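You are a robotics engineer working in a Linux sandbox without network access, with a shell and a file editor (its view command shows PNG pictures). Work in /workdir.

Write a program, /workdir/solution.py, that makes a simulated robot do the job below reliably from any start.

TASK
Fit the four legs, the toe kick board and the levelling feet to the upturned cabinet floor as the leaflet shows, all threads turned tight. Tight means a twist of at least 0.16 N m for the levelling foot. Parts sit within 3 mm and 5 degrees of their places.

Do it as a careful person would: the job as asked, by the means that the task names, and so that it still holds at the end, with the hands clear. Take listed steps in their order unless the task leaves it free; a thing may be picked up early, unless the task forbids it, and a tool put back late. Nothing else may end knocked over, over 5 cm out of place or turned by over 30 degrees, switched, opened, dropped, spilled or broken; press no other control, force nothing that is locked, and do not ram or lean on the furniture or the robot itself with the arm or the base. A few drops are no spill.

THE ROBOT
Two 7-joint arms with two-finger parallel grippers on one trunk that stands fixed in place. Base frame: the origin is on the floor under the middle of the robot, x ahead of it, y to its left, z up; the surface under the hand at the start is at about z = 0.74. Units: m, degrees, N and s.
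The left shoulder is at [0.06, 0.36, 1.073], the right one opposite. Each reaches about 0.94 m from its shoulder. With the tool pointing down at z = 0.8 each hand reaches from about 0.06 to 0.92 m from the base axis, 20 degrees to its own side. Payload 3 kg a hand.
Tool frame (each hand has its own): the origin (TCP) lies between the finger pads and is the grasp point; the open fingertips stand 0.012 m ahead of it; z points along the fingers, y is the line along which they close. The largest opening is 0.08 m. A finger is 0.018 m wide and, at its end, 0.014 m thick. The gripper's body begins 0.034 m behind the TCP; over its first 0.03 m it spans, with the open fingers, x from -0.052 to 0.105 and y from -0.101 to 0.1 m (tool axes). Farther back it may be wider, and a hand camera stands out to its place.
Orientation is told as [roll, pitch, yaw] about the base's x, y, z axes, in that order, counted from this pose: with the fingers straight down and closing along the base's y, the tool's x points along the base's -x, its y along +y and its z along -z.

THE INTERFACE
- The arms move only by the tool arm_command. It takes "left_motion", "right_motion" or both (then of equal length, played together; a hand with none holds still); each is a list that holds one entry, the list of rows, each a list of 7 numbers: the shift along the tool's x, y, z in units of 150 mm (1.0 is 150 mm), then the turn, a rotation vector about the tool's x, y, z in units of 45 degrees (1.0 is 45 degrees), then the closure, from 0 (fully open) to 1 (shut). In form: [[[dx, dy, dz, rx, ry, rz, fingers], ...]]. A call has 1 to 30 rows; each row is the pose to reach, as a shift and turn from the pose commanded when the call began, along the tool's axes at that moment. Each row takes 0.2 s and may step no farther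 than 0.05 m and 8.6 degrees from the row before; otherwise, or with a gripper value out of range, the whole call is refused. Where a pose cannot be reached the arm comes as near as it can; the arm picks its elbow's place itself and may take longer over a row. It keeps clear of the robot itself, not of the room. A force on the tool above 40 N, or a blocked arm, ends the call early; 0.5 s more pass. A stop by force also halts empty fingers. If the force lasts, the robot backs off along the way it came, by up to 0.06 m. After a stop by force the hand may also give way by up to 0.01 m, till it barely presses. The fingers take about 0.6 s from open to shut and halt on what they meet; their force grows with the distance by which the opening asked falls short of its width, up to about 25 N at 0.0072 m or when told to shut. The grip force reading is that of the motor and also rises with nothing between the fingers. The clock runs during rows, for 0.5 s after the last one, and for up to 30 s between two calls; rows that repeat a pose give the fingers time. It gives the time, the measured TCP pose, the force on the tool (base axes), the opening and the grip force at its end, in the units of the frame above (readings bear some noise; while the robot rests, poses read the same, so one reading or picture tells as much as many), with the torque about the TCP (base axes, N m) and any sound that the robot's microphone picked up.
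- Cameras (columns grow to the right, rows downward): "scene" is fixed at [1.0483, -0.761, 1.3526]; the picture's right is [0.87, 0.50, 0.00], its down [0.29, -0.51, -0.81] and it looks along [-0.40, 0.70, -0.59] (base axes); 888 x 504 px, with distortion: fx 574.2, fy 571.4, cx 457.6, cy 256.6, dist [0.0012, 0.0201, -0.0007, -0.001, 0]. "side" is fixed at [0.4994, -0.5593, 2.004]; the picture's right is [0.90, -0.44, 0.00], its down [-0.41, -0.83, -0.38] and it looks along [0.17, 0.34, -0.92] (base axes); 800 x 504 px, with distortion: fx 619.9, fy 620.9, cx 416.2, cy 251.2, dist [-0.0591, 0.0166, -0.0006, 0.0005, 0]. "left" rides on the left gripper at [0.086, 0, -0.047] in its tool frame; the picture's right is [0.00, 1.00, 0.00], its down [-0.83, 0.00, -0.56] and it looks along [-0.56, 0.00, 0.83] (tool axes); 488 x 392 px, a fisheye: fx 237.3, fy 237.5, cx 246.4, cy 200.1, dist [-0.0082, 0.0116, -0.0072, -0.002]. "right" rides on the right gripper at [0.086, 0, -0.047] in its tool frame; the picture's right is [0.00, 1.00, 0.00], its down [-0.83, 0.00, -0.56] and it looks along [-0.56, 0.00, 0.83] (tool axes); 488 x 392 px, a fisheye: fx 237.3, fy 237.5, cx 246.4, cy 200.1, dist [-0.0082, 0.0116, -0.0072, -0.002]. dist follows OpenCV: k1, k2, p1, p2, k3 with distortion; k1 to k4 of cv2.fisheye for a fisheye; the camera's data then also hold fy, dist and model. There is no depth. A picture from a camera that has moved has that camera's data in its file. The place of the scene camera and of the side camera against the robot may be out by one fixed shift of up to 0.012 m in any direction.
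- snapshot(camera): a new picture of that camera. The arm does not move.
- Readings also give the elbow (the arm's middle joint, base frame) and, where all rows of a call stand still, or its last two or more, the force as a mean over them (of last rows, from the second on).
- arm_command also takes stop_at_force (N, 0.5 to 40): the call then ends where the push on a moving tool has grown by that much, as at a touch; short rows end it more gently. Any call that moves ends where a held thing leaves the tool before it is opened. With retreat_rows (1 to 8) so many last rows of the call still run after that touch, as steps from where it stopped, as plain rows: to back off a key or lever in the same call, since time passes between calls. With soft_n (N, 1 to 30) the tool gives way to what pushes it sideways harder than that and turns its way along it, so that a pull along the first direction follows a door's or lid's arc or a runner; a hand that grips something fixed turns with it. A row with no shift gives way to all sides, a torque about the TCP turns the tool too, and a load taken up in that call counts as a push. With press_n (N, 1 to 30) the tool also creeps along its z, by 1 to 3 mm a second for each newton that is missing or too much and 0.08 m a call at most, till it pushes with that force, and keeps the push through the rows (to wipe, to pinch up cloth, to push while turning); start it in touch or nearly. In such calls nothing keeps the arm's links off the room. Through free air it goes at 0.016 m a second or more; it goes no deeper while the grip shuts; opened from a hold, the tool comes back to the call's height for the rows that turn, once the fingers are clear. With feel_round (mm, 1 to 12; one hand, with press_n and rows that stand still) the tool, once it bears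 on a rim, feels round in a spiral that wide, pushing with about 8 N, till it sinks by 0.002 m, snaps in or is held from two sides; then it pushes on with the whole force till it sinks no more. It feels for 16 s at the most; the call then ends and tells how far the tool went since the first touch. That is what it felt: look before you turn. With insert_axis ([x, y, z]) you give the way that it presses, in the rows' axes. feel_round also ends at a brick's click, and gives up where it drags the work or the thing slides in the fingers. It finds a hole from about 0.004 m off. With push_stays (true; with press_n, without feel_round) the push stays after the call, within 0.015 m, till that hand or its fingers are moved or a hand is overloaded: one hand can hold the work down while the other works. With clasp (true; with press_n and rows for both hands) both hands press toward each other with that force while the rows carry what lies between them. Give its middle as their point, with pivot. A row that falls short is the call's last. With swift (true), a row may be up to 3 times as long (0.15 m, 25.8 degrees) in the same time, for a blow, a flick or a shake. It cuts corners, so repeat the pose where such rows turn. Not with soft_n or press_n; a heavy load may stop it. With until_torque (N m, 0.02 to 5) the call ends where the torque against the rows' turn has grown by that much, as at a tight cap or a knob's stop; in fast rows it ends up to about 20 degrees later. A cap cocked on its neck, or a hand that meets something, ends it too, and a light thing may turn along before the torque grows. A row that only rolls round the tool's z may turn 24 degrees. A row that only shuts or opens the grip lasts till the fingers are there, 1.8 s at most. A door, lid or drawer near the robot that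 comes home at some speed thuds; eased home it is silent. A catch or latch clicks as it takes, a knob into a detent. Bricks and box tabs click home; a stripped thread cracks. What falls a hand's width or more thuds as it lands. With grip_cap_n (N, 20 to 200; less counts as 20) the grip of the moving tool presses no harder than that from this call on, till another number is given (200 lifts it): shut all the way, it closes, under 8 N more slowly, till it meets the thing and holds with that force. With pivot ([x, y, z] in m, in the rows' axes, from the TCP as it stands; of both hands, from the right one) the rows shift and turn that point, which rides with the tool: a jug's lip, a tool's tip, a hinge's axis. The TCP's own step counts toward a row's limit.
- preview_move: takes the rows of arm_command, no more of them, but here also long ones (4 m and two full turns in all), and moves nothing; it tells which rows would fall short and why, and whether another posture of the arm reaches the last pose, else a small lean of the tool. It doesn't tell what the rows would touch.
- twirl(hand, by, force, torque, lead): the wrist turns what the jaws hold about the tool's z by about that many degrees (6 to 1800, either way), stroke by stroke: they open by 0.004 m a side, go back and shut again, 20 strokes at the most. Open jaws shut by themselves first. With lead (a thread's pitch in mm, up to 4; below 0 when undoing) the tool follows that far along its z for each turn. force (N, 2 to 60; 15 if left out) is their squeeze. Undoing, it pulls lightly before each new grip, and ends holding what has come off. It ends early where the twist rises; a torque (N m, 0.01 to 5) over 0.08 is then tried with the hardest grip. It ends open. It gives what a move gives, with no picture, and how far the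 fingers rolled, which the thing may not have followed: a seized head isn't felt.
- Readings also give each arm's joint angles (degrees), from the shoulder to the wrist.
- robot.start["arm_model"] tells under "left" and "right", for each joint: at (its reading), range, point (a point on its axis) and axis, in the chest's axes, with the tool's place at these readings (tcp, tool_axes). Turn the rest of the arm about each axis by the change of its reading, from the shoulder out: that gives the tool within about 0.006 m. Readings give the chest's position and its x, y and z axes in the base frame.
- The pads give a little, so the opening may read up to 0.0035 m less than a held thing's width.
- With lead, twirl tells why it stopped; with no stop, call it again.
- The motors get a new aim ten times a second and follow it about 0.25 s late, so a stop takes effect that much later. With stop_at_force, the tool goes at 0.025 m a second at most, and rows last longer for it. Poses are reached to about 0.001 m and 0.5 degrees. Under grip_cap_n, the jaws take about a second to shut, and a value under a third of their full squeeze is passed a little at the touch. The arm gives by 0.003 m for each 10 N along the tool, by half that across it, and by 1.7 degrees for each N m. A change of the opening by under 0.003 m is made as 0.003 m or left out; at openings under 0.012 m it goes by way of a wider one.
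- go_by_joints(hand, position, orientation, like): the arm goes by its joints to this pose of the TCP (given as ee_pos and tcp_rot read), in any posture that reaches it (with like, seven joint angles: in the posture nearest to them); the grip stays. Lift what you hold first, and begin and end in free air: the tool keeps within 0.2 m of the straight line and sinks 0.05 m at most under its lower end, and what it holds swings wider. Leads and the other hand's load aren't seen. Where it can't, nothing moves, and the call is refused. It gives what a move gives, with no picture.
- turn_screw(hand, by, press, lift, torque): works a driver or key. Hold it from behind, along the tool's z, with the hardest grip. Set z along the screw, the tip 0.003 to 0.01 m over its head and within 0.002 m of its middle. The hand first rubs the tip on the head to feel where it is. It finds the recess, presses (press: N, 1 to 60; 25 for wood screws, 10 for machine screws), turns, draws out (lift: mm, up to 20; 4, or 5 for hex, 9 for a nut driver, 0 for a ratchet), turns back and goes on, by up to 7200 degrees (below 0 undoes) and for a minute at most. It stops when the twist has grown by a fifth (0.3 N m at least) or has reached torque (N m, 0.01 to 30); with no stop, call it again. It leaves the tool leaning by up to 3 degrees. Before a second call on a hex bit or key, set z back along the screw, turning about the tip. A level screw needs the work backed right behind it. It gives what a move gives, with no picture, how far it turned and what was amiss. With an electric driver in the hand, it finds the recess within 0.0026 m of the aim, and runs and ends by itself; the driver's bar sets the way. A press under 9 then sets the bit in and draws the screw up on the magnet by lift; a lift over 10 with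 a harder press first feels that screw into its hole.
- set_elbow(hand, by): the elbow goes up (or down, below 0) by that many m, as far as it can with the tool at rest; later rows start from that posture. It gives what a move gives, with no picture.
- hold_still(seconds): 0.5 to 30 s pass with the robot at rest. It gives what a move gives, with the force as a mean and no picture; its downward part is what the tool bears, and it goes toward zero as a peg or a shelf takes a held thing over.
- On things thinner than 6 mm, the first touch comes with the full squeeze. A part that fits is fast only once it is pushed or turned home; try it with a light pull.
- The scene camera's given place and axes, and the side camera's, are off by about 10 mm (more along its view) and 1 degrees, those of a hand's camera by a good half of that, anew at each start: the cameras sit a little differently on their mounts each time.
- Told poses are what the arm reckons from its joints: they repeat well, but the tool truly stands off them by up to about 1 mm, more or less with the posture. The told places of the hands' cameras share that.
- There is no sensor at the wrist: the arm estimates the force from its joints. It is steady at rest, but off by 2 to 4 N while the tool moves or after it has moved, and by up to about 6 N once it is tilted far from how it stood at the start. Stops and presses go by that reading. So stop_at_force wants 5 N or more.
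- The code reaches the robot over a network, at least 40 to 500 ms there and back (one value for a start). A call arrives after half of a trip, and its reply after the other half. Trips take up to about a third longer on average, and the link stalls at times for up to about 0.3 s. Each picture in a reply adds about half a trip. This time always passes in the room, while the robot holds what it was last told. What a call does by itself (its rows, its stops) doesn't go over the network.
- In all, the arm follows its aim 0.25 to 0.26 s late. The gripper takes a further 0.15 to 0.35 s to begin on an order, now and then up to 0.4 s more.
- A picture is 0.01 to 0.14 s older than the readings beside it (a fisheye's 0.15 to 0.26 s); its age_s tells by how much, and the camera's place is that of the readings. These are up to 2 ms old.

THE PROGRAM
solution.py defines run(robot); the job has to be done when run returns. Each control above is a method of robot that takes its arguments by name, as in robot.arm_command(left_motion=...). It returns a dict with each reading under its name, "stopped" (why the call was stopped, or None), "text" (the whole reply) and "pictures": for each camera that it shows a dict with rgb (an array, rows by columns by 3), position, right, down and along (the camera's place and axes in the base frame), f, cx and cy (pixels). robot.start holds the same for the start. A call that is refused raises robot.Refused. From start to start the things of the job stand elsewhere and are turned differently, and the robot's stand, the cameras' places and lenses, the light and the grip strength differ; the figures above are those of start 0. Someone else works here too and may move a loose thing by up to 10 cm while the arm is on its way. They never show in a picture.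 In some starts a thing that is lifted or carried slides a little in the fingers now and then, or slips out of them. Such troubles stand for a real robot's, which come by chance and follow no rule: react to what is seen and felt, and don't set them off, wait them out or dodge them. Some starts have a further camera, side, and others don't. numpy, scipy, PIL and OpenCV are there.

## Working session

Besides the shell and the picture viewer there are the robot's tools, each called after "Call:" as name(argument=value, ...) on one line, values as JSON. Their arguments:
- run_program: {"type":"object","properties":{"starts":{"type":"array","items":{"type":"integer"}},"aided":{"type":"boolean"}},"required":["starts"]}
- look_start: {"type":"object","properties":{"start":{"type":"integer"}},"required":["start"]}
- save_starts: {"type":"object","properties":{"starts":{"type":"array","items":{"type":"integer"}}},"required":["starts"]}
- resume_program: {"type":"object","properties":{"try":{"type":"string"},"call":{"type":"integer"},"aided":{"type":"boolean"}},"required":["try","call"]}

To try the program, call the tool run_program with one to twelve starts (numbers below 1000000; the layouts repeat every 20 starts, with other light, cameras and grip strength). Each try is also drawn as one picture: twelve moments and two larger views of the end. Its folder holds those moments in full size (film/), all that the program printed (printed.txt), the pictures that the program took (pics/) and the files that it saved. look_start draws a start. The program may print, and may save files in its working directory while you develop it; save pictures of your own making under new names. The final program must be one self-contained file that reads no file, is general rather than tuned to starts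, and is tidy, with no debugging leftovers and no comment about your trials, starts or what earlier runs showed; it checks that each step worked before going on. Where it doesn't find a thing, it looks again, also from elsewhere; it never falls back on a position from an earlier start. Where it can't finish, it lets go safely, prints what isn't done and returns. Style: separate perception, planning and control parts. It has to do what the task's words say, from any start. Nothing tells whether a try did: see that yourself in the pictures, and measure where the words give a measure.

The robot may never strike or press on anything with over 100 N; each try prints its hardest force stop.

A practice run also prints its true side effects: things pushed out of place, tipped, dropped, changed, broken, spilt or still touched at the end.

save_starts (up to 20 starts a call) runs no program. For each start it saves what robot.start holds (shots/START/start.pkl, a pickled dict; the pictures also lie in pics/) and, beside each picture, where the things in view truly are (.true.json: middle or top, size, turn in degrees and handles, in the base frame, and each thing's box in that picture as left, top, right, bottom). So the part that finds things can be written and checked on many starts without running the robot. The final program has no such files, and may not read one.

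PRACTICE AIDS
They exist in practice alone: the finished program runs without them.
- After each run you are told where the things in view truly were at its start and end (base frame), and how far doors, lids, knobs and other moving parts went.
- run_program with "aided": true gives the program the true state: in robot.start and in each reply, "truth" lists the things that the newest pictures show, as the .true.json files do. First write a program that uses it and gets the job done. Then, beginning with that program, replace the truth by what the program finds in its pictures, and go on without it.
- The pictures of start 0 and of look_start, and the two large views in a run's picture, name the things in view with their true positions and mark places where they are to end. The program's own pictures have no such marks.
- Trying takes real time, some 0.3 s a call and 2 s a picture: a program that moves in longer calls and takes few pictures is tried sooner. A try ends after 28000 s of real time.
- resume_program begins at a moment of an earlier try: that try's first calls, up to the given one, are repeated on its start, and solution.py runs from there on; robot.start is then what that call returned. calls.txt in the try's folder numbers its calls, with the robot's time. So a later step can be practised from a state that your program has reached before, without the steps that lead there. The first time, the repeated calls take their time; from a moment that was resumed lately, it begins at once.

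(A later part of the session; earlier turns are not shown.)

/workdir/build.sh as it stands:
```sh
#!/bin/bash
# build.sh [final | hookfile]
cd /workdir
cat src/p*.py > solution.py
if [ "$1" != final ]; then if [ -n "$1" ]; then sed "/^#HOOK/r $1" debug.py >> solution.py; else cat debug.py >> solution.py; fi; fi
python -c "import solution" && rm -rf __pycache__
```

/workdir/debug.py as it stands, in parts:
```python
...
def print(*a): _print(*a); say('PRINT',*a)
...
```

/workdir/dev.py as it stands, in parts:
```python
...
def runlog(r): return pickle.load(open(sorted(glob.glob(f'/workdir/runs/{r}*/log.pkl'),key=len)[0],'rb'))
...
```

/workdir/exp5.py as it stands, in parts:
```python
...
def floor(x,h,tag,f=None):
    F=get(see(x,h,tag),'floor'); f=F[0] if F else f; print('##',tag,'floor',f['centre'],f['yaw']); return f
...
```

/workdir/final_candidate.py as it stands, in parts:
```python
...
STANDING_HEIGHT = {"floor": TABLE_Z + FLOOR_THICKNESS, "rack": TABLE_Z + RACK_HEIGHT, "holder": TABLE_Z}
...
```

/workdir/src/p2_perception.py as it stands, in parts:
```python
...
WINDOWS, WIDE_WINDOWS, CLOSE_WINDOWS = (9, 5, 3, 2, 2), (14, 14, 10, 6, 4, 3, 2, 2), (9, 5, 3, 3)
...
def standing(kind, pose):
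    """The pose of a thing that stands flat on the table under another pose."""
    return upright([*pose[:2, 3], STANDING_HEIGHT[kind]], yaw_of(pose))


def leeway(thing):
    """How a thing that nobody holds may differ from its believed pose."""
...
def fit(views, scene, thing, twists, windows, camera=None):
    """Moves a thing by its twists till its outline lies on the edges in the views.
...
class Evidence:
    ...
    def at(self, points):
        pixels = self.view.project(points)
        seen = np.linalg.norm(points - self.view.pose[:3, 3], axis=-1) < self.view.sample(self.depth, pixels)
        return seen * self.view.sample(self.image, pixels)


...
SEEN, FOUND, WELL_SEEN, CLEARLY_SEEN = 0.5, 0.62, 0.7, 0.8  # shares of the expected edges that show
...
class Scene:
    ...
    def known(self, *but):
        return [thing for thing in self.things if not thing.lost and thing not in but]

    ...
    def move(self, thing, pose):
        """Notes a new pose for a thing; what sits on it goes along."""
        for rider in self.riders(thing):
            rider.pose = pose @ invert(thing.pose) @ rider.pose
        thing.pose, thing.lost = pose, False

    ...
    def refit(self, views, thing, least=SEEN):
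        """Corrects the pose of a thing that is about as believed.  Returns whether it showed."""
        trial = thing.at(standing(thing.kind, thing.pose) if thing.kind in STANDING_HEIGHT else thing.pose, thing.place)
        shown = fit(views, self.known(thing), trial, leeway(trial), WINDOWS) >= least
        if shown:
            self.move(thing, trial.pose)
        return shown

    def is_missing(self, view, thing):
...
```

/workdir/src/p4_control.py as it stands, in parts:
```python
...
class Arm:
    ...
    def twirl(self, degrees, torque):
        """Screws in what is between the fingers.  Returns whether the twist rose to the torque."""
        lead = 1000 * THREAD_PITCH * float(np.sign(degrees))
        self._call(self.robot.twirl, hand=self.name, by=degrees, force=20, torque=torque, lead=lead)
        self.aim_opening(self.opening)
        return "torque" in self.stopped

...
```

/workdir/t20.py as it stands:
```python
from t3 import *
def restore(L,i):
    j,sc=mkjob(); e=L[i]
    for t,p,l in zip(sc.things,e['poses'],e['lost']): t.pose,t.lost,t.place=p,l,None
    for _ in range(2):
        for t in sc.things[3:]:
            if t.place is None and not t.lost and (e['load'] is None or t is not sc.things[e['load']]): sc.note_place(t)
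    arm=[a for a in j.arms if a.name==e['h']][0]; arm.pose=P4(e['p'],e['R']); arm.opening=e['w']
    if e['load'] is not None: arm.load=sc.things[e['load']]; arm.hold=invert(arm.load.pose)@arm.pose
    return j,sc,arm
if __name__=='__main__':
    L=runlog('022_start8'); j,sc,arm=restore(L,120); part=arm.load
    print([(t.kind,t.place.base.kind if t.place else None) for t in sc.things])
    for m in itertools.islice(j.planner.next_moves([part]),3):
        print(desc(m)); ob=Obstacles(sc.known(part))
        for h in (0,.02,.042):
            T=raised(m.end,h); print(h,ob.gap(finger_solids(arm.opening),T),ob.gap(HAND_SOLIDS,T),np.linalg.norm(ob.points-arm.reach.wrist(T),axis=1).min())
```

```bash
cd /workdir && python - <<'EOF'
def sub(path, old, new):
    s = open(path).read()
    assert s.count(old) == 1, (path, old, s.count(old))
    open(path, "w").write(s.replace(old, new))
sub("src/p2_perception.py", """        trial = thing.at(standing(thing.kind, thing.pose) if thing.kind in STANDING_HEIGHT else thing.pose, thing.place)
        shown = fit(views, self.known(thing), trial, leeway(trial), WINDOWS) >= least
        if shown:
            self.move(thing, trial.pose)
        return shown
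""", """        believed = standing(thing.kind, thing.pose) if thing.kind in STANDING_HEIGHT else thing.pose

        def attempt(windows):
            trial = thing.at(believed, thing.place)
            return fit(views, self.known(thing), trial, leeway(trial), windows), trial.pose

        quality, pose = attempt(WINDOWS)
        if quality < CLEARLY_SEEN:  # wide windows may have caught the edges of something else
            quality, pose = max((quality, pose), attempt(WINDOWS[-2:]), key=lambda result: result[0])
        if quality >= least:
            self.move(thing, pose)
        return quality >= least
""")
EOF
./build.sh final && awk 'length > 120' solution.py; python -m pyflakes solution.py 2>&1 | head; diff final_candidate.py solution.py | grep -c '^[<>]'; cp solution.py final_candidate2.py; md5sum solution.py; wc -l solution.py
OMP_NUM_THREADS=1 python - <<'EOF'
from t20 import *
L=runlog('037_start14'); j,sc,arm=restore(L,150); print(sc.refit([rv(L,150)],sc.floor),sc.floor.pose[:3,3])
EOF
```

```text
python3.13: No module named pyflakes
102
c18b7de60e1f2916d74ded79a2068ff2  solution.py
1947 solution.py
True [ 0.7  -0.22  0.76]
```

Call:
run_program(starts=[131,132,133,134,135,136,137,138,139,140])

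```text
start 131: the program ran to its end; ended at 915 s after 301 calls; force stops 0; side effects: none; picture: runs/038_start131/film.png
truly, at the start (base frame, m): cabinet floor middle [0.771, -0.167, 0.76], turned -76.0 degrees; cabinet leg middle [0.655, 0.135, 0.798], turned -90.0 degrees; cabinet leg middle [0.725, 0.135, 0.798], turned -90.0 degrees; cabinet leg middle [0.795, 0.135, 0.798], turned -90.0 degrees; cabinet leg middle [0.865, 0.135, 0.798], turned -90.0 degrees; toe kick board middle [0.76, -0.472, 0.794], turned -180.0 degrees; levelling foot middle [0.655, 0.065, 0.765], turned -90.0 degrees; levelling foot middle [0.725, 0.065, 0.765], turned -90.0 degrees; levelling foot middle [0.795, 0.065, 0.765], turned -90.0 degrees; levelling foot middle [0.865, 0.065, 0.765], turned -90.0 degrees
truly, at the end (base frame, m): cabinet floor middle [0.696, -0.2, 0.76], turned -90.0 degrees; cabinet leg middle [0.771, -0.305, 0.808], turned -88.0 degrees; cabinet leg middle [0.621, -0.306, 0.808], turned -90.0 degrees; cabinet leg middle [0.62, -0.096, 0.808], turned -90.0 degrees; cabinet leg middle [0.77, -0.095, 0.808], turned -90.0 degrees; toe kick board middle [0.783, -0.2, 0.804], turned -90.0 degrees; levelling foot middle [0.621, -0.306, 0.848], turned -120.0 degrees; levelling foot middle [0.771, -0.305, 0.848], turned -118.0 degrees; levelling foot middle [0.62, -0.096, 0.848], turned -121.0 degrees; levelling foot middle [0.77, -0.095, 0.848], turned -120.0 degrees

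start 132: the program ran to its end; ended at 978 s after 312 calls; force stops 0; side effects: none; picture: runs/038_start132/film.png
truly, at the start (base frame, m): cabinet floor middle [0.774, -0.17, 0.76], turned -91.0 degrees; cabinet leg middle [0.655, 0.135, 0.798], turned -90.0 degrees; cabinet leg middle [0.725, 0.135, 0.798], turned -90.0 degrees; cabinet leg middle [0.795, 0.135, 0.798], turned -90.0 degrees; cabinet leg middle [0.865, 0.135, 0.798], turned -90.0 degrees; toe kick board middle [0.76, -0.473, 0.794], turned 180.0 degrees; levelling foot middle [0.655, 0.065, 0.765], turned -90.0 degrees; levelling foot middle [0.725, 0.065, 0.765], turned -90.0 degrees; levelling foot middle [0.795, 0.065, 0.765], turned -90.0 degrees; levelling foot middle [0.865, 0.065, 0.765], turned -90.0 degrees
truly, at the end (base frame, m): cabinet floor middle [0.7, -0.21, 0.76], turned -91.0 degrees; cabinet leg middle [0.624, -0.314, 0.808], turned -91.0 degrees; cabinet leg middle [0.774, -0.315, 0.808], turned -90.0 degrees; cabinet leg middle [0.627, -0.103, 0.808], turned -91.0 degrees; cabinet leg middle [0.777, -0.106, 0.808], turned -91.0 degrees; toe kick board middle [0.788, -0.21, 0.804], turned -91.0 degrees; levelling foot middle [0.624, -0.314, 0.848], turned -120.0 degrees; levelling foot middle [0.774, -0.315, 0.848], turned -120.0 degrees; levelling foot middle [0.627, -0.103, 0.848], turned -121.0 degrees; levelling foot middle [0.777, -0.106, 0.848], turned -91.0 degrees

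start 133: the program ran to its end; ended at 996 s after 302 calls; force stops 0; side effects: none; picture: runs/038_start133/film.png
truly, at the start (base frame, m): cabinet floor middle [0.74, -0.196, 0.76], turned -93.0 degrees; cabinet leg middle [0.655, 0.135, 0.798], turned -90.0 degrees; cabinet leg middle [0.725, 0.135, 0.798], turned -90.0 degrees; cabinet leg middle [0.795, 0.135, 0.798], turned -90.0 degrees; cabinet leg middle [0.865, 0.135, 0.798], turned -90.0 degrees; toe kick board middle [0.76, -0.473, 0.794], turned 180.0 degrees; levelling foot middle [0.655, 0.065, 0.765], turned -90.0 degrees; levelling foot middle [0.725, 0.065, 0.765], turned -90.0 degrees; levelling foot middle [0.795, 0.065, 0.765], turned -90.0 degrees; levelling foot middle [0.865, 0.065, 0.765], turned -90.0 degrees
truly, at the end (base frame, m): cabinet floor middle [0.701, -0.215, 0.76], turned -90.0 degrees; cabinet leg middle [0.775, -0.321, 0.808], turned -91.0 degrees; cabinet leg middle [0.625, -0.32, 0.808], turned -90.0 degrees; cabinet leg middle [0.626, -0.11, 0.808], turned -90.0 degrees; cabinet leg middle [0.776, -0.11, 0.808], turned -90.0 degrees; toe kick board middle [0.788, -0.216, 0.804], turned -90.0 degrees; levelling foot middle [0.625, -0.32, 0.848], turned -120.0 degrees; levelling foot middle [0.775, -0.321, 0.848], turned -120.0 degrees; levelling foot middle [0.626, -0.11, 0.848], turned -119.0 degrees; levelling foot middle [0.776, -0.11, 0.848], turned -90.0 degrees

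start 134: the program ran to its end; ended at 823 s after 342 calls; force stops 0; side effects: cl leg1 on the floor; cl foot1 on the floor; picture: runs/038_start134/film.png
truly, at the start (base frame, m): cabinet floor middle [0.742, -0.221, 0.76], turned -72.0 degrees; cabinet leg middle [0.655, 0.135, 0.798], turned -90.0 degrees; cabinet leg middle [0.725, 0.135, 0.798], turned -90.0 degrees; cabinet leg middle [0.795, 0.135, 0.798], turned -90.0 degrees; cabinet leg middle [0.865, 0.135, 0.798], turned -90.0 degrees; toe kick board middle [0.76, -0.473, 0.794], turned 180.0 degrees; levelling foot middle [0.655, 0.065, 0.765], turned -90.0 degrees; levelling foot middle [0.725, 0.065, 0.765], turned -90.0 degrees; levelling foot middle [0.795, 0.065, 0.765], turned -90.0 degrees; levelling foot middle [0.865, 0.065, 0.765], turned -90.0 degrees
truly, at the end (base frame, m): cabinet floor middle [0.695, -0.214, 0.76], turned -90.0 degrees; cabinet leg middle [0.541, -0.009, 0.02], turned -93.0 degrees; cabinet leg middle [0.771, -0.319, 0.808], turned -90.0 degrees; cabinet leg middle [0.62, -0.109, 0.808], turned -90.0 degrees; cabinet leg middle [0.77, -0.108, 0.808], turned -90.0 degrees; toe kick board middle [0.783, -0.213, 0.804], turned -90.0 degrees; levelling foot middle [0.501, -0.013, 0.024], turned -90.0 degrees; levelling foot middle [0.771, -0.319, 0.86], turned -120.0 degrees; levelling foot middle [0.62, -0.109, 0.86], turned -117.0 degrees; levelling foot middle [0.77, -0.108, 0.86], turned -119.0 degrees
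Trying again: the leg is not where it was
Not done, since a leg is not to be found: 1 x leg, 4 x foot

start 135: the program ran to its end; ended at 996 s after 478 calls; force stops 0; side effects: cl foot4 on the floor; picture: runs/038_start135/film.png
truly, at the start (base frame, m): cabinet floor middle [0.767, -0.201, 0.76], turned -114.0 degrees; cabinet leg middle [0.655, 0.135, 0.798], turned -90.0 degrees; cabinet leg middle [0.725, 0.135, 0.798], turned -90.0 degrees; cabinet leg middle [0.795, 0.135, 0.798], turned -90.0 degrees; cabinet leg middle [0.865, 0.135, 0.798], turned -90.0 degrees; toe kick board middle [0.76, -0.472, 0.794], turned -180.0 degrees; levelling foot middle [0.655, 0.065, 0.765], turned -90.0 degrees; levelling foot middle [0.725, 0.065, 0.765], turned -90.0 degrees; levelling foot middle [0.795, 0.065, 0.765], turned -90.0 degrees; levelling foot middle [0.865, 0.065, 0.765], turned -90.0 degrees
truly, at the end (base frame, m): cabinet floor middle [0.701, -0.211, 0.76], turned -95.0 degrees; cabinet leg middle [0.768, -0.322, 0.808], turned -95.0 degrees; cabinet leg middle [0.785, -0.112, 0.808], turned -95.0 degrees; cabinet leg middle [0.635, -0.1, 0.808], turned -95.0 degrees; cabinet leg middle [0.618, -0.31, 0.808], turned -95.0 degrees; toe kick board middle [0.789, -0.218, 0.804], turned -95.0 degrees; levelling foot middle [0.785, -0.112, 0.86], turned -95.0 degrees; levelling foot middle [0.768, -0.322, 0.86], turned -124.0 degrees; levelling foot middle [0.635, -0.1, 0.86], turned -122.0 degrees; levelling foot middle [0.128, 0.122, 0.063], turned -139.0 degrees
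Trying again: the floor is not where it was
Trying again: the foot would not go in
Trying another way: there is no way to put the part down as it is held
Trying another way: there is no way to put the part down as it is held
Not done, since a foot is not to be found: 4 x foot

start 136: the program ran to its end; ended at 1318 s after 473 calls; force stops 2, the hardest at 56 N; side effects: none; picture: runs/038_start136/film.png
truly, at the start (base frame, m): cabinet floor middle [0.767, -0.167, 0.76], turned -85.0 degrees; cabinet leg middle [0.655, 0.135, 0.798], turned -90.0 degrees; cabinet leg middle [0.725, 0.135, 0.798], turned -90.0 degrees; cabinet leg middle [0.795, 0.135, 0.798], turned -90.0 degrees; cabinet leg middle [0.865, 0.135, 0.798], turned -90.0 degrees; toe kick board middle [0.76, -0.473, 0.794], turned 180.0 degrees; levelling foot middle [0.655, 0.065, 0.765], turned -90.0 degrees; levelling foot middle [0.725, 0.065, 0.765], turned -90.0 degrees; levelling foot middle [0.795, 0.065, 0.765], turned -90.0 degrees; levelling foot middle [0.865, 0.065, 0.765], turned -90.0 degrees
truly, at the end (base frame, m): cabinet floor middle [0.698, -0.202, 0.76], turned -91.0 degrees; cabinet leg middle [0.622, -0.306, 0.808], turned -91.0 degrees; cabinet leg middle [0.768, -0.307, 0.81], turned -91.0 degrees; cabinet leg middle [0.795, -0.005, 0.76], turned 83.0 degrees; cabinet leg middle [0.716, -0.06, 0.803], turned -89.0 degrees; toe kick board middle [0.781, -0.202, 0.799], turned -89.0 degrees; levelling foot middle [0.622, -0.306, 0.848], turned -120.0 degrees; levelling foot middle [0.765, -0.305, 0.849], turned -117.0 degrees; levelling foot middle [0.834, 0.001, 0.764], turned 87.0 degrees; levelling foot middle [0.716, -0.06,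 0.855], turned -90.0 degrees
Trying again: the leg is not where it was
Trying again: the right arm was stopped: stopped in row 9 (right hand): the force on the tool passed its limit at 56 N (the readings are from after the stop); the commanded pose is now the measured one
Trying another way: the foot does not lie in the fingers as it should
Trying another way: the right arm was stopped: stopped in row 3 (right hand): the force on the tool passed its limit at 54 N (the readings are from after the stop); the commanded pose is now the measured one
Not done, since a foot is not to be found: 1 x leg, 4 x foot

start 137: the program ran to its end; ended at 3375 s after 1280 calls; force stops 0; side effects: none; picture: runs/038_start137/film.png
truly, at the start (base frame, m): cabinet floor middle [0.749, -0.182, 0.76], turned -82.0 degrees; cabinet leg middle [0.655, 0.135, 0.798], turned -90.0 degrees; cabinet leg middle [0.725, 0.135, 0.798], turned -90.0 degrees; cabinet leg middle [0.795, 0.135, 0.798], turned -90.0 degrees; cabinet leg middle [0.865, 0.135, 0.798], turned -90.0 degrees; toe kick board middle [0.76, -0.473, 0.794], turned 180.0 degrees; levelling foot middle [0.655, 0.065, 0.765], turned -90.0 degrees; levelling foot middle [0.725, 0.065, 0.765], turned -90.0 degrees; levelling foot middle [0.795, 0.065, 0.765], turned -90.0 degrees; levelling foot middle [0.865, 0.065, 0.765], turned -90.0 degrees
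truly, at the end (base frame, m): cabinet floor middle [0.698, -0.205, 0.76], turned -90.0 degrees; cabinet leg middle [0.773, -0.311, 0.808], turned -90.0 degrees; cabinet leg middle [0.664, -0.668, 0.76], turned -29.0 degrees; cabinet leg middle [0.623, -0.1, 0.808], turned -90.0 degrees; cabinet leg middle [0.773, -0.101, 0.808], turned -90.0 degrees; toe kick board middle [0.785, -0.206, 0.803], turned -90.0 degrees; levelling foot middle [0.644, -0.703, 0.764], turned -31.0 degrees; levelling foot middle [0.773, -0.311, 0.86], turned -120.0 degrees; levelling foot middle [0.623, -0.1, 0.86], turned -120.0 degrees; levelling foot middle [0.773, -0.101, 0.86], turned -120.0 degrees
e it was
Trying again: the leg is not where it was
Trying again: the leg is not where it was
Trying again: the leg is not where it was
Trying again: the leg is not where it was
Trying again: the leg is not where it was
Trying again: the leg is not where it was
Trying again: the leg is not where it was
Trying again: the leg is not where it was
Trying again: the leg is not where it was
Trying again: the leg is not where it was
Trying again: the leg is not where it was
Trying again: the leg is not where it was
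Trying again: the leg is not where it was
Trying again: the leg is not where it was
Trying again: the leg is not where it was
Trying again: the leg is not where it was
Trying again: the leg is not where it was
Trying again: the leg is not where it was
Trying again: the leg is not where it was
Trying again: the leg is not where it was
Trying again: the leg is not where it was
Trying again: the leg is not where it was
Trying again: the leg is not where it was
Trying again: the leg is not where it was
Trying again: the leg is not where it was
Trying again: the leg is not where it was
Trying again: the leg is not where it was
Trying again: the leg is not where it was
Trying again: the leg is not where it was
Trying again: the leg is not where it was
Trying again: the leg is not where it was
Trying again: the leg is not where it was
Trying again: the leg is not where it was
Trying again: the leg is not where it was
Trying again: the leg is not where it was
Trying again: the leg is not where it was
Trying again: the leg is not where it was
Trying again: the leg is not where it was
Trying again: the leg is not where it was
Trying again: the leg is not where it was
Trying again: the leg is not where it was
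Trying again: the leg is not where it was
Trying again: the leg is not where it was
Trying again: the leg is not where it was
Trying again: the leg is not where it was
Trying again: the leg is not where it was
Trying again: the leg is not where it was
Trying again: the leg is not where it was
Trying again: the leg is not where it was
Trying again: the leg is not where it was
Trying again: the leg is not where it was
Trying again: the leg is not where it was
Trying again: the leg is not where it was
Trying again: the leg is not where it was
Trying again: the leg is not where it was
Trying again: the leg is not where it was
Trying again: the leg is not where it was
Trying again: the leg is not where it was
Not done, since too much went wrong: 1 x leg, 4 x foot

start 138: the program ran to its end; ended at 951 s after 325 calls; force stops 0; side effects: none; picture: runs/038_start138/film.png
truly, at the start (base frame, m): cabinet floor middle [0.777, -0.197, 0.76], turned -108.0 degrees; cabinet leg middle [0.655, 0.135, 0.798], turned -90.0 degrees; cabinet leg middle [0.725, 0.135, 0.798], turned -90.0 degrees; cabinet leg middle [0.795, 0.135, 0.798], turned -90.0 degrees; cabinet leg middle [0.865, 0.135, 0.798], turned -90.0 degrees; toe kick board middle [0.76, -0.472, 0.794], turned -180.0 degrees; levelling foot middle [0.655, 0.065, 0.765], turned -90.0 degrees; levelling foot middle [0.725, 0.065, 0.765], turned -90.0 degrees; levelling foot middle [0.795, 0.065, 0.765], turned -90.0 degrees; levelling foot middle [0.865, 0.065, 0.765], turned -90.0 degrees
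truly, at the end (base frame, m): cabinet floor middle [0.709, -0.223, 0.76], turned -94.0 degrees; cabinet leg middle [0.626, -0.322, 0.808], turned -95.0 degrees; cabinet leg middle [0.776, -0.333, 0.808], turned -95.0 degrees; cabinet leg middle [0.642, -0.112, 0.808], turned -94.0 degrees; cabinet leg middle [0.792, -0.124, 0.808], turned -95.0 degrees; toe kick board middle [0.796, -0.23, 0.804], turned -94.0 degrees; levelling foot middle [0.626, -0.322, 0.848], turned -124.0 degrees; levelling foot middle [0.776, -0.333, 0.848], turned -124.0 degrees; levelling foot middle [0.642, -0.112, 0.848], turned -125.0 degrees; levelling foot middle [0.792, -0.124, 0.848], turned -95.0 degrees

start 139: the program ran to its end; ended at 918 s after 302 calls; force stops 0; side effects: none; picture: runs/038_start139/film.png
truly, at the start (base frame, m): cabinet floor middle [0.763, -0.176, 0.76], turned -67.0 degrees; cabinet leg middle [0.655, 0.135, 0.798], turned -90.0 degrees; cabinet leg middle [0.725, 0.135, 0.798], turned -90.0 degrees; cabinet leg middle [0.795, 0.135, 0.798], turned -90.0 degrees; cabinet leg middle [0.865, 0.135, 0.798], turned -90.0 degrees; toe kick board middle [0.76, -0.473, 0.794], turned 180.0 degrees; levelling foot middle [0.655, 0.065, 0.765], turned -90.0 degrees; levelling foot middle [0.725, 0.065, 0.765], turned -90.0 degrees; levelling foot middle [0.795, 0.065, 0.765], turned -90.0 degrees; levelling foot middle [0.865, 0.065, 0.765], turned -90.0 degrees
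truly, at the end (base frame, m): cabinet floor middle [0.697, -0.21, 0.76], turned -90.0 degrees; cabinet leg middle [0.623, -0.316, 0.808], turned -90.0 degrees; cabinet leg middle [0.773, -0.315, 0.808], turned -90.0 degrees; cabinet leg middle [0.621, -0.106, 0.808], turned -89.0 degrees; cabinet leg middle [0.772, -0.105, 0.808], turned -89.0 degrees; toe kick board middle [0.785, -0.21, 0.804], turned -90.0 degrees; levelling foot middle [0.773, -0.315, 0.848], turned -90.0 degrees; levelling foot middle [0.623, -0.316, 0.848], turned -149.0 degrees; levelling foot middle [0.621, -0.106, 0.848], turned -144.0 degrees; levelling foot middle [0.772, -0.105, 0.848], turned -89.0 degrees

start 140: the program ran to its end; ended at 1046 s after 387 calls; force stops 0; side effects: none; picture: runs/038_start140/film.png
truly, at the start (base frame, m): cabinet floor middle [0.773, -0.178, 0.76], turned -95.0 degrees; cabinet leg middle [0.655, 0.135, 0.798], turned -90.0 degrees; cabinet leg middle [0.725, 0.135, 0.798], turned -90.0 degrees; cabinet leg middle [0.795, 0.135, 0.798], turned -90.0 degrees; cabinet leg middle [0.865, 0.135, 0.798], turned -90.0 degrees; toe kick board middle [0.76, -0.473, 0.794], turned 180.0 degrees; levelling foot middle [0.655, 0.065, 0.765], turned -90.0 degrees; levelling foot middle [0.725, 0.065, 0.765], turned -90.0 degrees; levelling foot middle [0.795, 0.065, 0.765], turned -90.0 degrees; levelling foot middle [0.865, 0.065, 0.765], turned -90.0 degrees
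truly, at the end (base frame, m): cabinet floor middle [0.699, -0.206, 0.76], turned -92.0 degrees; cabinet leg middle [0.621, -0.308, 0.808], turned -92.0 degrees; cabinet leg middle [0.771, -0.313, 0.808], turned -91.0 degrees; cabinet leg middle [0.627, -0.098, 0.808], turned -91.0 degrees; cabinet leg middle [0.778, -0.104, 0.808], turned -91.0 degrees; toe kick board middle [0.787, -0.209, 0.804], turned -92.0 degrees; levelling foot middle [0.771, -0.313, 0.848], turned -121.0 degrees; levelling foot middle [0.621, -0.308, 0.848], turned -121.0 degrees; levelling foot middle [0.627, -0.098, 0.848], turned -91.0 degrees; levelling foot middle [0.778, -0.104, 0.848], turned -92.0 degrees
Trying again: the board would not go in
```

```bash
cd /workdir && md5sum solution.py; for r in 029_start125 038_start134 038_start136 038_start137 038_start131 038_start133; do echo "== $r"; grep -B1 twirl runs/$r/calls.txt | grep -v '^--' | awk '{printf "%s:%s:%s ", $1,$2,substr($4,1,3)}'; echo; done; cat runs/030_start125/solution.py | tail -30; cat runs/030_start125/printed.txt | cut -c1-400 | tail; cat runs/031_start125/printed.txt | cut -c1-300 | tail -20
```

```text
c18b7de60e1f2916d74ded79a2068ff2  solution.py
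== 029_start125
268:541.3:arm 269:578.6:twi 270:580.9:twi 271:583.2:twi 
== 038_start134
265:521.4:arm 266:576.7:twi 267:616.2:twi 268:618.5:twi 
== 038_start136
282:545.5:arm 283:601.2:twi 284:641.6:twi 290:650.3:arm 291:705.8:twi 292:746.1:twi 298:755.1:arm 299:810.7:twi 300:858.4:twi 301:860.5:twi 
== 038_start137
265:596.8:arm 266:654.1:twi 267:704.0:twi 268:706.5:twi 
== 038_start131
263:483.6:arm 264:538.9:twi 265:579.3:twi 271:587.7:arm 272:642.8:twi 273:683.4:twi 279:692.2:arm 280:747.3:twi 281:787.3:twi 287:795.6:arm 288:850.4:twi 289:890.4:twi 
== 038_start133
264:540.7:arm 265:598.0:twi 266:640.6:twi 272:650.2:arm 273:707.1:twi 274:748.8:twi 280:758.8:arm 281:818.1:twi 282:860.5:twi 288:870.1:arm 289:926.9:twi 290:968.5:twi 
def run(robot):
    def show(r):
        print(r.get('t'),r['right_ee_pos'],r['right_tcp_rot'],r['right_ft_force'],r['right_moment'],r['right_gripper_width'],r.get('stopped'))
        print([x[:260] for x in r['text'].split('\n') if not x.startswith(('t:','left','right','chest','truth','stopped'))][:6])
    def near():
        r=robot.snapshot(camera='right'); print([(t['name'][-4:],t['centre'],t['tilt']) for t in r.get('truth',[]) if t['centre'][0]<.7 and t['centre'][1]<-.25])
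    show(robot.start); near()
    show(robot.twirl(hand='right',by=720,force=20,torque=.3,lead=4.0)); near()
541.3 [0.6195, -0.3064, 0.8773] [0.0, -0.1, 5.4] [-1.3, 0.2, -0.8] [0.11, -0.23, -0.12] 0.0751 None
[]
[(' leg', [0.62, -0.306, 0.808], 0), ('foot', [0.62, -0.306, 0.86], 0)]
596.6 [0.6196, -0.3057, 0.8709] [0.4, -0.1, 5.6] [1.1, 0.8, -1.2] [0.1, 0.05, -0.12] 0.0735 None
['fingers rolled: 720.0', 'strokes: 6']
[(' leg', [0.62, -0.306, 0.808], 0), ('foot', [0.62, -0.306, 0.852], 0)]
578.6 [0.6195, -0.3061, 0.8719] [-0.1, -0.1, 85.9] [0.5, 0.0, -1.9] [0.12, -0.02, 0.01] 0.0 the grip shut on nothing
['heard: thud, thud, thud', 'fingers rolled: 280.0', 'strokes: 3', 'stopped: the grip shut on nothing']
```

```bash
cd /workdir && cat > solution.py <<'EOF'
def run(robot):
    s = robot.start
    for h in ("left", "right"):
        print(h, s.get("t"), s.get(h+"_ee_pos"), s.get(h+"_tcp_rot"), s.get(h+"_ft_force"), s.get(h+"_moment"), s.get(h+"_gripper_width"), s.get(h+"_grasp_force"))
    print([l[:300] for l in s.get("text", "").split("\n") if not l.startswith(("left", "right", "chest"))])
EOF
```

```text
(no output)
```

Call:
resume_program(try="038_start134", call=267)

```text
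start 134: the program ran to its end; ended at 616 s after 0 calls; force stops 0; side effects: cl leg1 on the floor; cl foot1 on the floor; picture: runs/039_start134/film.png
truly, at the start (base frame, m): cabinet floor middle [0.742, -0.221, 0.76], turned -72.0 degrees; cabinet leg middle [0.655, 0.135, 0.798], turned -90.0 degrees; cabinet leg middle [0.725, 0.135, 0.798], turned -90.0 degrees; cabinet leg middle [0.795, 0.135, 0.798], turned -90.0 degrees; cabinet leg middle [0.865, 0.135, 0.798], turned -90.0 degrees; toe kick board middle [0.76, -0.473, 0.794], turned 180.0 degrees; levelling foot middle [0.655, 0.065, 0.765], turned -90.0 degrees; levelling foot middle [0.725, 0.065, 0.765], turned -90.0 degrees; levelling foot middle [0.795, 0.065, 0.765], turned -90.0 degrees; levelling foot middle [0.865, 0.065, 0.765], turned -90.0 degrees
truly, at the end (base frame, m): cabinet floor middle [0.695, -0.214, 0.76], turned -90.0 degrees; cabinet leg middle [0.541, -0.009, 0.02], turned -93.0 degrees; cabinet leg middle [0.771, -0.319, 0.808], turned -90.0 degrees; cabinet leg middle [0.62, -0.109, 0.808], turned -90.0 degrees; cabinet leg middle [0.77, -0.108, 0.808], turned -90.0 degrees; toe kick board middle [0.783, -0.213, 0.804], turned -90.0 degrees; levelling foot middle [0.501, -0.013, 0.024], turned -90.0 degrees; levelling foot middle [0.771, -0.319, 0.86], turned -120.0 degrees; levelling foot middle [0.62, -0.109, 0.86], turned -117.0 degrees; levelling foot middle [0.77, -0.108, 0.86], turned -119.0 degrees
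left 616.2 [0.5001, 0.4495, 1.0541] [0.0, 0.2, -0.1] [-0.6, 0.2, -0.3] [-0.03, -0.18, 0.09] 0.0714 0.1
right 616.2 [0.6216, -0.3195, 0.8654] [1.0, 0.1, 43.8] [1.1, 0.3, 0.5] [0.13, 0.01, 0.08] 0.0 0.0
['t: 616.2', 'heard: thud, thud, thud', 'fingers rolled: 320.0', 'strokes: 3', 'stopped: the grip shut on nothing']
```

Call:
resume_program(try="038_start137", call=267)

```text
start 137: the program ran to its end; ended at 704 s after 0 calls; force stops 0; side effects: none; picture: runs/040_start137/film.png
truly, at the start (base frame, m): cabinet floor middle [0.749, -0.182, 0.76], turned -82.0 degrees; cabinet leg middle [0.655, 0.135, 0.798], turned -90.0 degrees; cabinet leg middle [0.725, 0.135, 0.798], turned -90.0 degrees; cabinet leg middle [0.795, 0.135, 0.798], turned -90.0 degrees; cabinet leg middle [0.865, 0.135, 0.798], turned -90.0 degrees; toe kick board middle [0.76, -0.473, 0.794], turned 180.0 degrees; levelling foot middle [0.655, 0.065, 0.765], turned -90.0 degrees; levelling foot middle [0.725, 0.065, 0.765], turned -90.0 degrees; levelling foot middle [0.795, 0.065, 0.765], turned -90.0 degrees; levelling foot middle [0.865, 0.065, 0.765], turned -90.0 degrees
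truly, at the end (base frame, m): cabinet floor middle [0.698, -0.205, 0.76], turned -90.0 degrees; cabinet leg middle [0.773, -0.311, 0.808], turned -90.0 degrees; cabinet leg middle [0.657, -0.351, 0.777], turned -4.0 degrees; cabinet leg middle [0.623, -0.1, 0.808], turned -90.0 degrees; cabinet leg middle [0.773, -0.101, 0.808], turned -90.0 degrees; toe kick board middle [0.785, -0.206, 0.803], turned -90.0 degrees; levelling foot middle [0.656, -0.39, 0.767], turned 2.0 degrees; levelling foot middle [0.773, -0.311, 0.86], turned -120.0 degrees; levelling foot middle [0.623, -0.1, 0.86], turned -120.0 degrees; levelling foot middle [0.773, -0.101, 0.86], turned -120.0 degrees
left 704.0 [0.4995, 0.4489, 1.0538] [0.2, 0.2, -0.1] [-0.2, 2.2, -0.6] [-0.29, 0.07, -0.01] 0.0712 0.0
right 704.0 [0.622, -0.3108, 0.8642] [-0.8, 0.0, 63.3] [-0.8, -0.6, 1.9] [-0.03, -0.05, 0.05] 0.0004 0.1
['t: 704.0', 'fingers rolled: 348.0', 'strokes: 4', 'stopped: the grip shut on nothing']
```

```bash
cd /workdir && cat > solution.py <<'EOF'
import numpy as np
def run(robot):
    H='right'
    def cmd(rows,**k): return robot.arm_command(right_motion=[rows],**k)
    def truth():
        T=robot.snapshot(camera=H).get('truth',[])
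        return [(t['name'][-4:],t['centre'][2],t['yaw'],t['tilt']) for t in T if t['centre'][0]<.7 and t['centre'][1]<-.25]
    def show(r,tag=''):
        print(tag,r['right_ee_pos'],r['right_tcp_rot'][2],'F',r['right_ft_force'],'Mz',r['right_moment'][2],'w',r['right_gripper_width'],r['right_grasp_force'],r.get('stopped') or '',truth())
    show(robot.start)
    r=robot.twirl(hand=H,by=290,force=20,torque=.3,lead=4.0); show(r,'tw')
    c=1-r['right_gripper_width']/.08
    r=cmd([[0,0,0,0,0,-k*20/45,c] for k in (1,2,3,3)]); show(r,'back')
    r=cmd([[0,0,0,0,0,0,1]]); show(r,'shut')
    m0=None
    for k in range(34):
        r=cmd([[0,0,0,0,0,3/45,1]]*2)
        if m0 is None: m0=r['right_moment'][2]
        if k%4==0 or abs(r['right_moment'][2]-m0)>.05: show(r,k)
        if abs(r['right_moment'][2]-m0)>.6: break
    r=cmd([[0,0,0,0,0,0,c]]); show(r,'open')
EOF
```

```text
(no output)
```

Call:
resume_program(try="038_start134", call=266, aided=true)

```text
start 134: the program ran to its end; ended at 642 s after 58 calls; force stops 0; side effects: none; picture: runs/041_start134/film.png
truly, at the start (base frame, m): cabinet floor middle [0.742, -0.221, 0.76], turned -72.0 degrees; cabinet leg middle [0.655, 0.135, 0.798], turned -90.0 degrees; cabinet leg middle [0.725, 0.135, 0.798], turned -90.0 degrees; cabinet leg middle [0.795, 0.135, 0.798], turned -90.0 degrees; cabinet leg middle [0.865, 0.135, 0.798], turned -90.0 degrees; toe kick board middle [0.76, -0.473, 0.794], turned 180.0 degrees; levelling foot middle [0.655, 0.065, 0.765], turned -90.0 degrees; levelling foot middle [0.725, 0.065, 0.765], turned -90.0 degrees; levelling foot middle [0.795, 0.065, 0.765], turned -90.0 degrees; levelling foot middle [0.865, 0.065, 0.765], turned -90.0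 degrees
truly, at the end (base frame, m): cabinet floor middle [0.695, -0.214, 0.76], turned -90.0 degrees; cabinet leg middle [0.621, -0.319, 0.808], turned -90.0 degrees; cabinet leg middle [0.771, -0.319, 0.808], turned -90.0 degrees; cabinet leg middle [0.62, -0.109, 0.808], turned -90.0 degrees; cabinet leg middle [0.77, -0.108, 0.808], turned -89.0 degrees; toe kick board middle [0.784, -0.213, 0.804], turned -90.0 degrees; levelling foot middle [0.621, -0.319, 0.848], turned -120.0 degrees; levelling foot middle [0.771, -0.319, 0.86], turned -120.0 degrees; levelling foot middle [0.62, -0.109, 0.86], turned -116.0 degrees; levelling foot middle [0.77, -0.108, 0.86], turned -119.0 degrees
02, 0.8682] -66.8 F [-0.5, 0.3, 1.3] Mz 0.01 w 0.0479 39.3  [(' leg', 0.808, -92.0, 0), ('foot', 0.848, -69.0, 0)]
7 [0.6224, -0.3199, 0.8682] -70.0 F [0.8, 0.2, 0.9] Mz 0.0 w 0.0479 38.7  [(' leg', 0.808, -92.0, 0), ('foot', 0.848, -72.0, 0)]
8 [0.6222, -0.32, 0.8682] -72.8 F [0.6, 0.5, 0.3] Mz -0.04 w 0.0479 39.7  [(' leg', 0.808, -92.0, 0), ('foot', 0.848, -75.0, 0)]
9 [0.6221, -0.3201, 0.8682] -75.9 F [0.7, 0.3, 1.1] Mz -0.04 w 0.0479 39.0  [(' leg', 0.808, -92.0, 0), ('foot', 0.848, -78.0, 0)]
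10 [0.6223, -0.3203, 0.8682] -79.1 F [0.0, 0.6, 0.1] Mz 0.06 w 0.0479 38.6  [(' leg', 0.808, -92.0, 1), ('foot', 0.848, -81.0, 1)]
11 [0.6224, -0.3198, 0.8682] -81.6 F [-0.1, -0.2, 0.4] Mz -0.02 w 0.0479 38.6  [(' leg', 0.808, -92.0, 1), ('foot', 0.848, -84.0, 1)]
12 [0.6221, -0.3202, 0.8681] -84.9 F [-0.1, 0.0, 0.3] Mz -0.02 w 0.0479 39.0  [(' leg', 0.808, -92.0, 1), ('foot', 0.848, -87.0, 1)]
13 [0.6224, -0.3201, 0.8681] -88.0 F [-0.8, -0.8, 1.3] Mz 0.01 w 0.0479 39.4  [(' leg', 0.808, -92.0, 1), ('foot', 0.848, -90.0, 1)]
14 [0.6222, -0.3198, 0.8681] -91.0 F [0.2, 0.0, 1.5] Mz 0.03 w 0.0479 39.8  [(' leg', 0.808, -92.0, 1), ('foot', 0.848, -93.0, 1)]
15 [0.6222, -0.3198, 0.8681] -93.8 F [-1.7, -0.3, 1.2] Mz 0.07 w 0.0479 39.4  [(' leg', 0.808, -92.0, 1), ('foot', 0.848, -96.0, 1)]
16 [0.6222, -0.3198, 0.8681] -96.7 F [-0.4, -1.0, 0.0] Mz -0.02 w 0.0479 38.7  [(' leg', 0.808, -92.0, 1), ('foot', 0.848, -99.0, 1)]
17 [0.6224, -0.32, 0.8681] -99.8 F [-2.6, 0.5, -0.2] Mz 0.05 w 0.0479 39.2  [(' leg', 0.808, -92.0, 1), ('foot', 0.848, -102.0, 1)]
20 [0.6217, -0.32, 0.8681] -108.6 F [-3.0, 1.2, 0.2] Mz 0.18 w 0.0479 39.0  [(' leg', 0.808, -92.0, 1), ('foot', 0.848, -111.0, 1)]
21 [0.6224, -0.3203, 0.8681] -111.5 F [-3.3, 1.5, 0.6] Mz 0.31 w 0.0479 39.2  [(' leg', 0.808, -92.0, 1), ('foot', 0.848, -114.0, 1)]
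22 [0.6223, -0.3201, 0.868] -114.3 F [-3.5, 1.0, 1.3] Mz 0.29 w 0.0479 38.5  [(' leg', 0.808, -92.0, 1), ('foot', 0.848, -116.0, 1)]
23 [0.6222, -0.3201, 0.868] -117.5 F [-2.5, 1.3, 0.8] Mz 0.42 w 0.0479 39.0  [(' leg', 0.808, -92.0, 1), ('foot', 0.848, -120.0, 1)]
24 [0.6223, -0.3202, 0.8681] -120.3 F [-2.2, 0.9, 0.5] Mz 0.32 w 0.0479 39.2  [(' leg', 0.809, -92.0, 1), ('foot', 0.848, -122.0, 1)]
25 [0.6222, -0.3199, 0.8682] -121.7 F [-3.2, 0.9, 0.2] Mz 1.09 w 0.0479 38.8  [(' leg', 0.809, -93.0, 1), ('foot', 0.848, -124.0, 1)]
open [0.6226, -0.3203, 0.8689] -124.0 F [0.0, 0.9, 0.3] Mz -0.09 w 0.0738 0.2  [(' leg', 0.808, -90.0, 0), ('foot', 0.848, -120.0, 0)]
```

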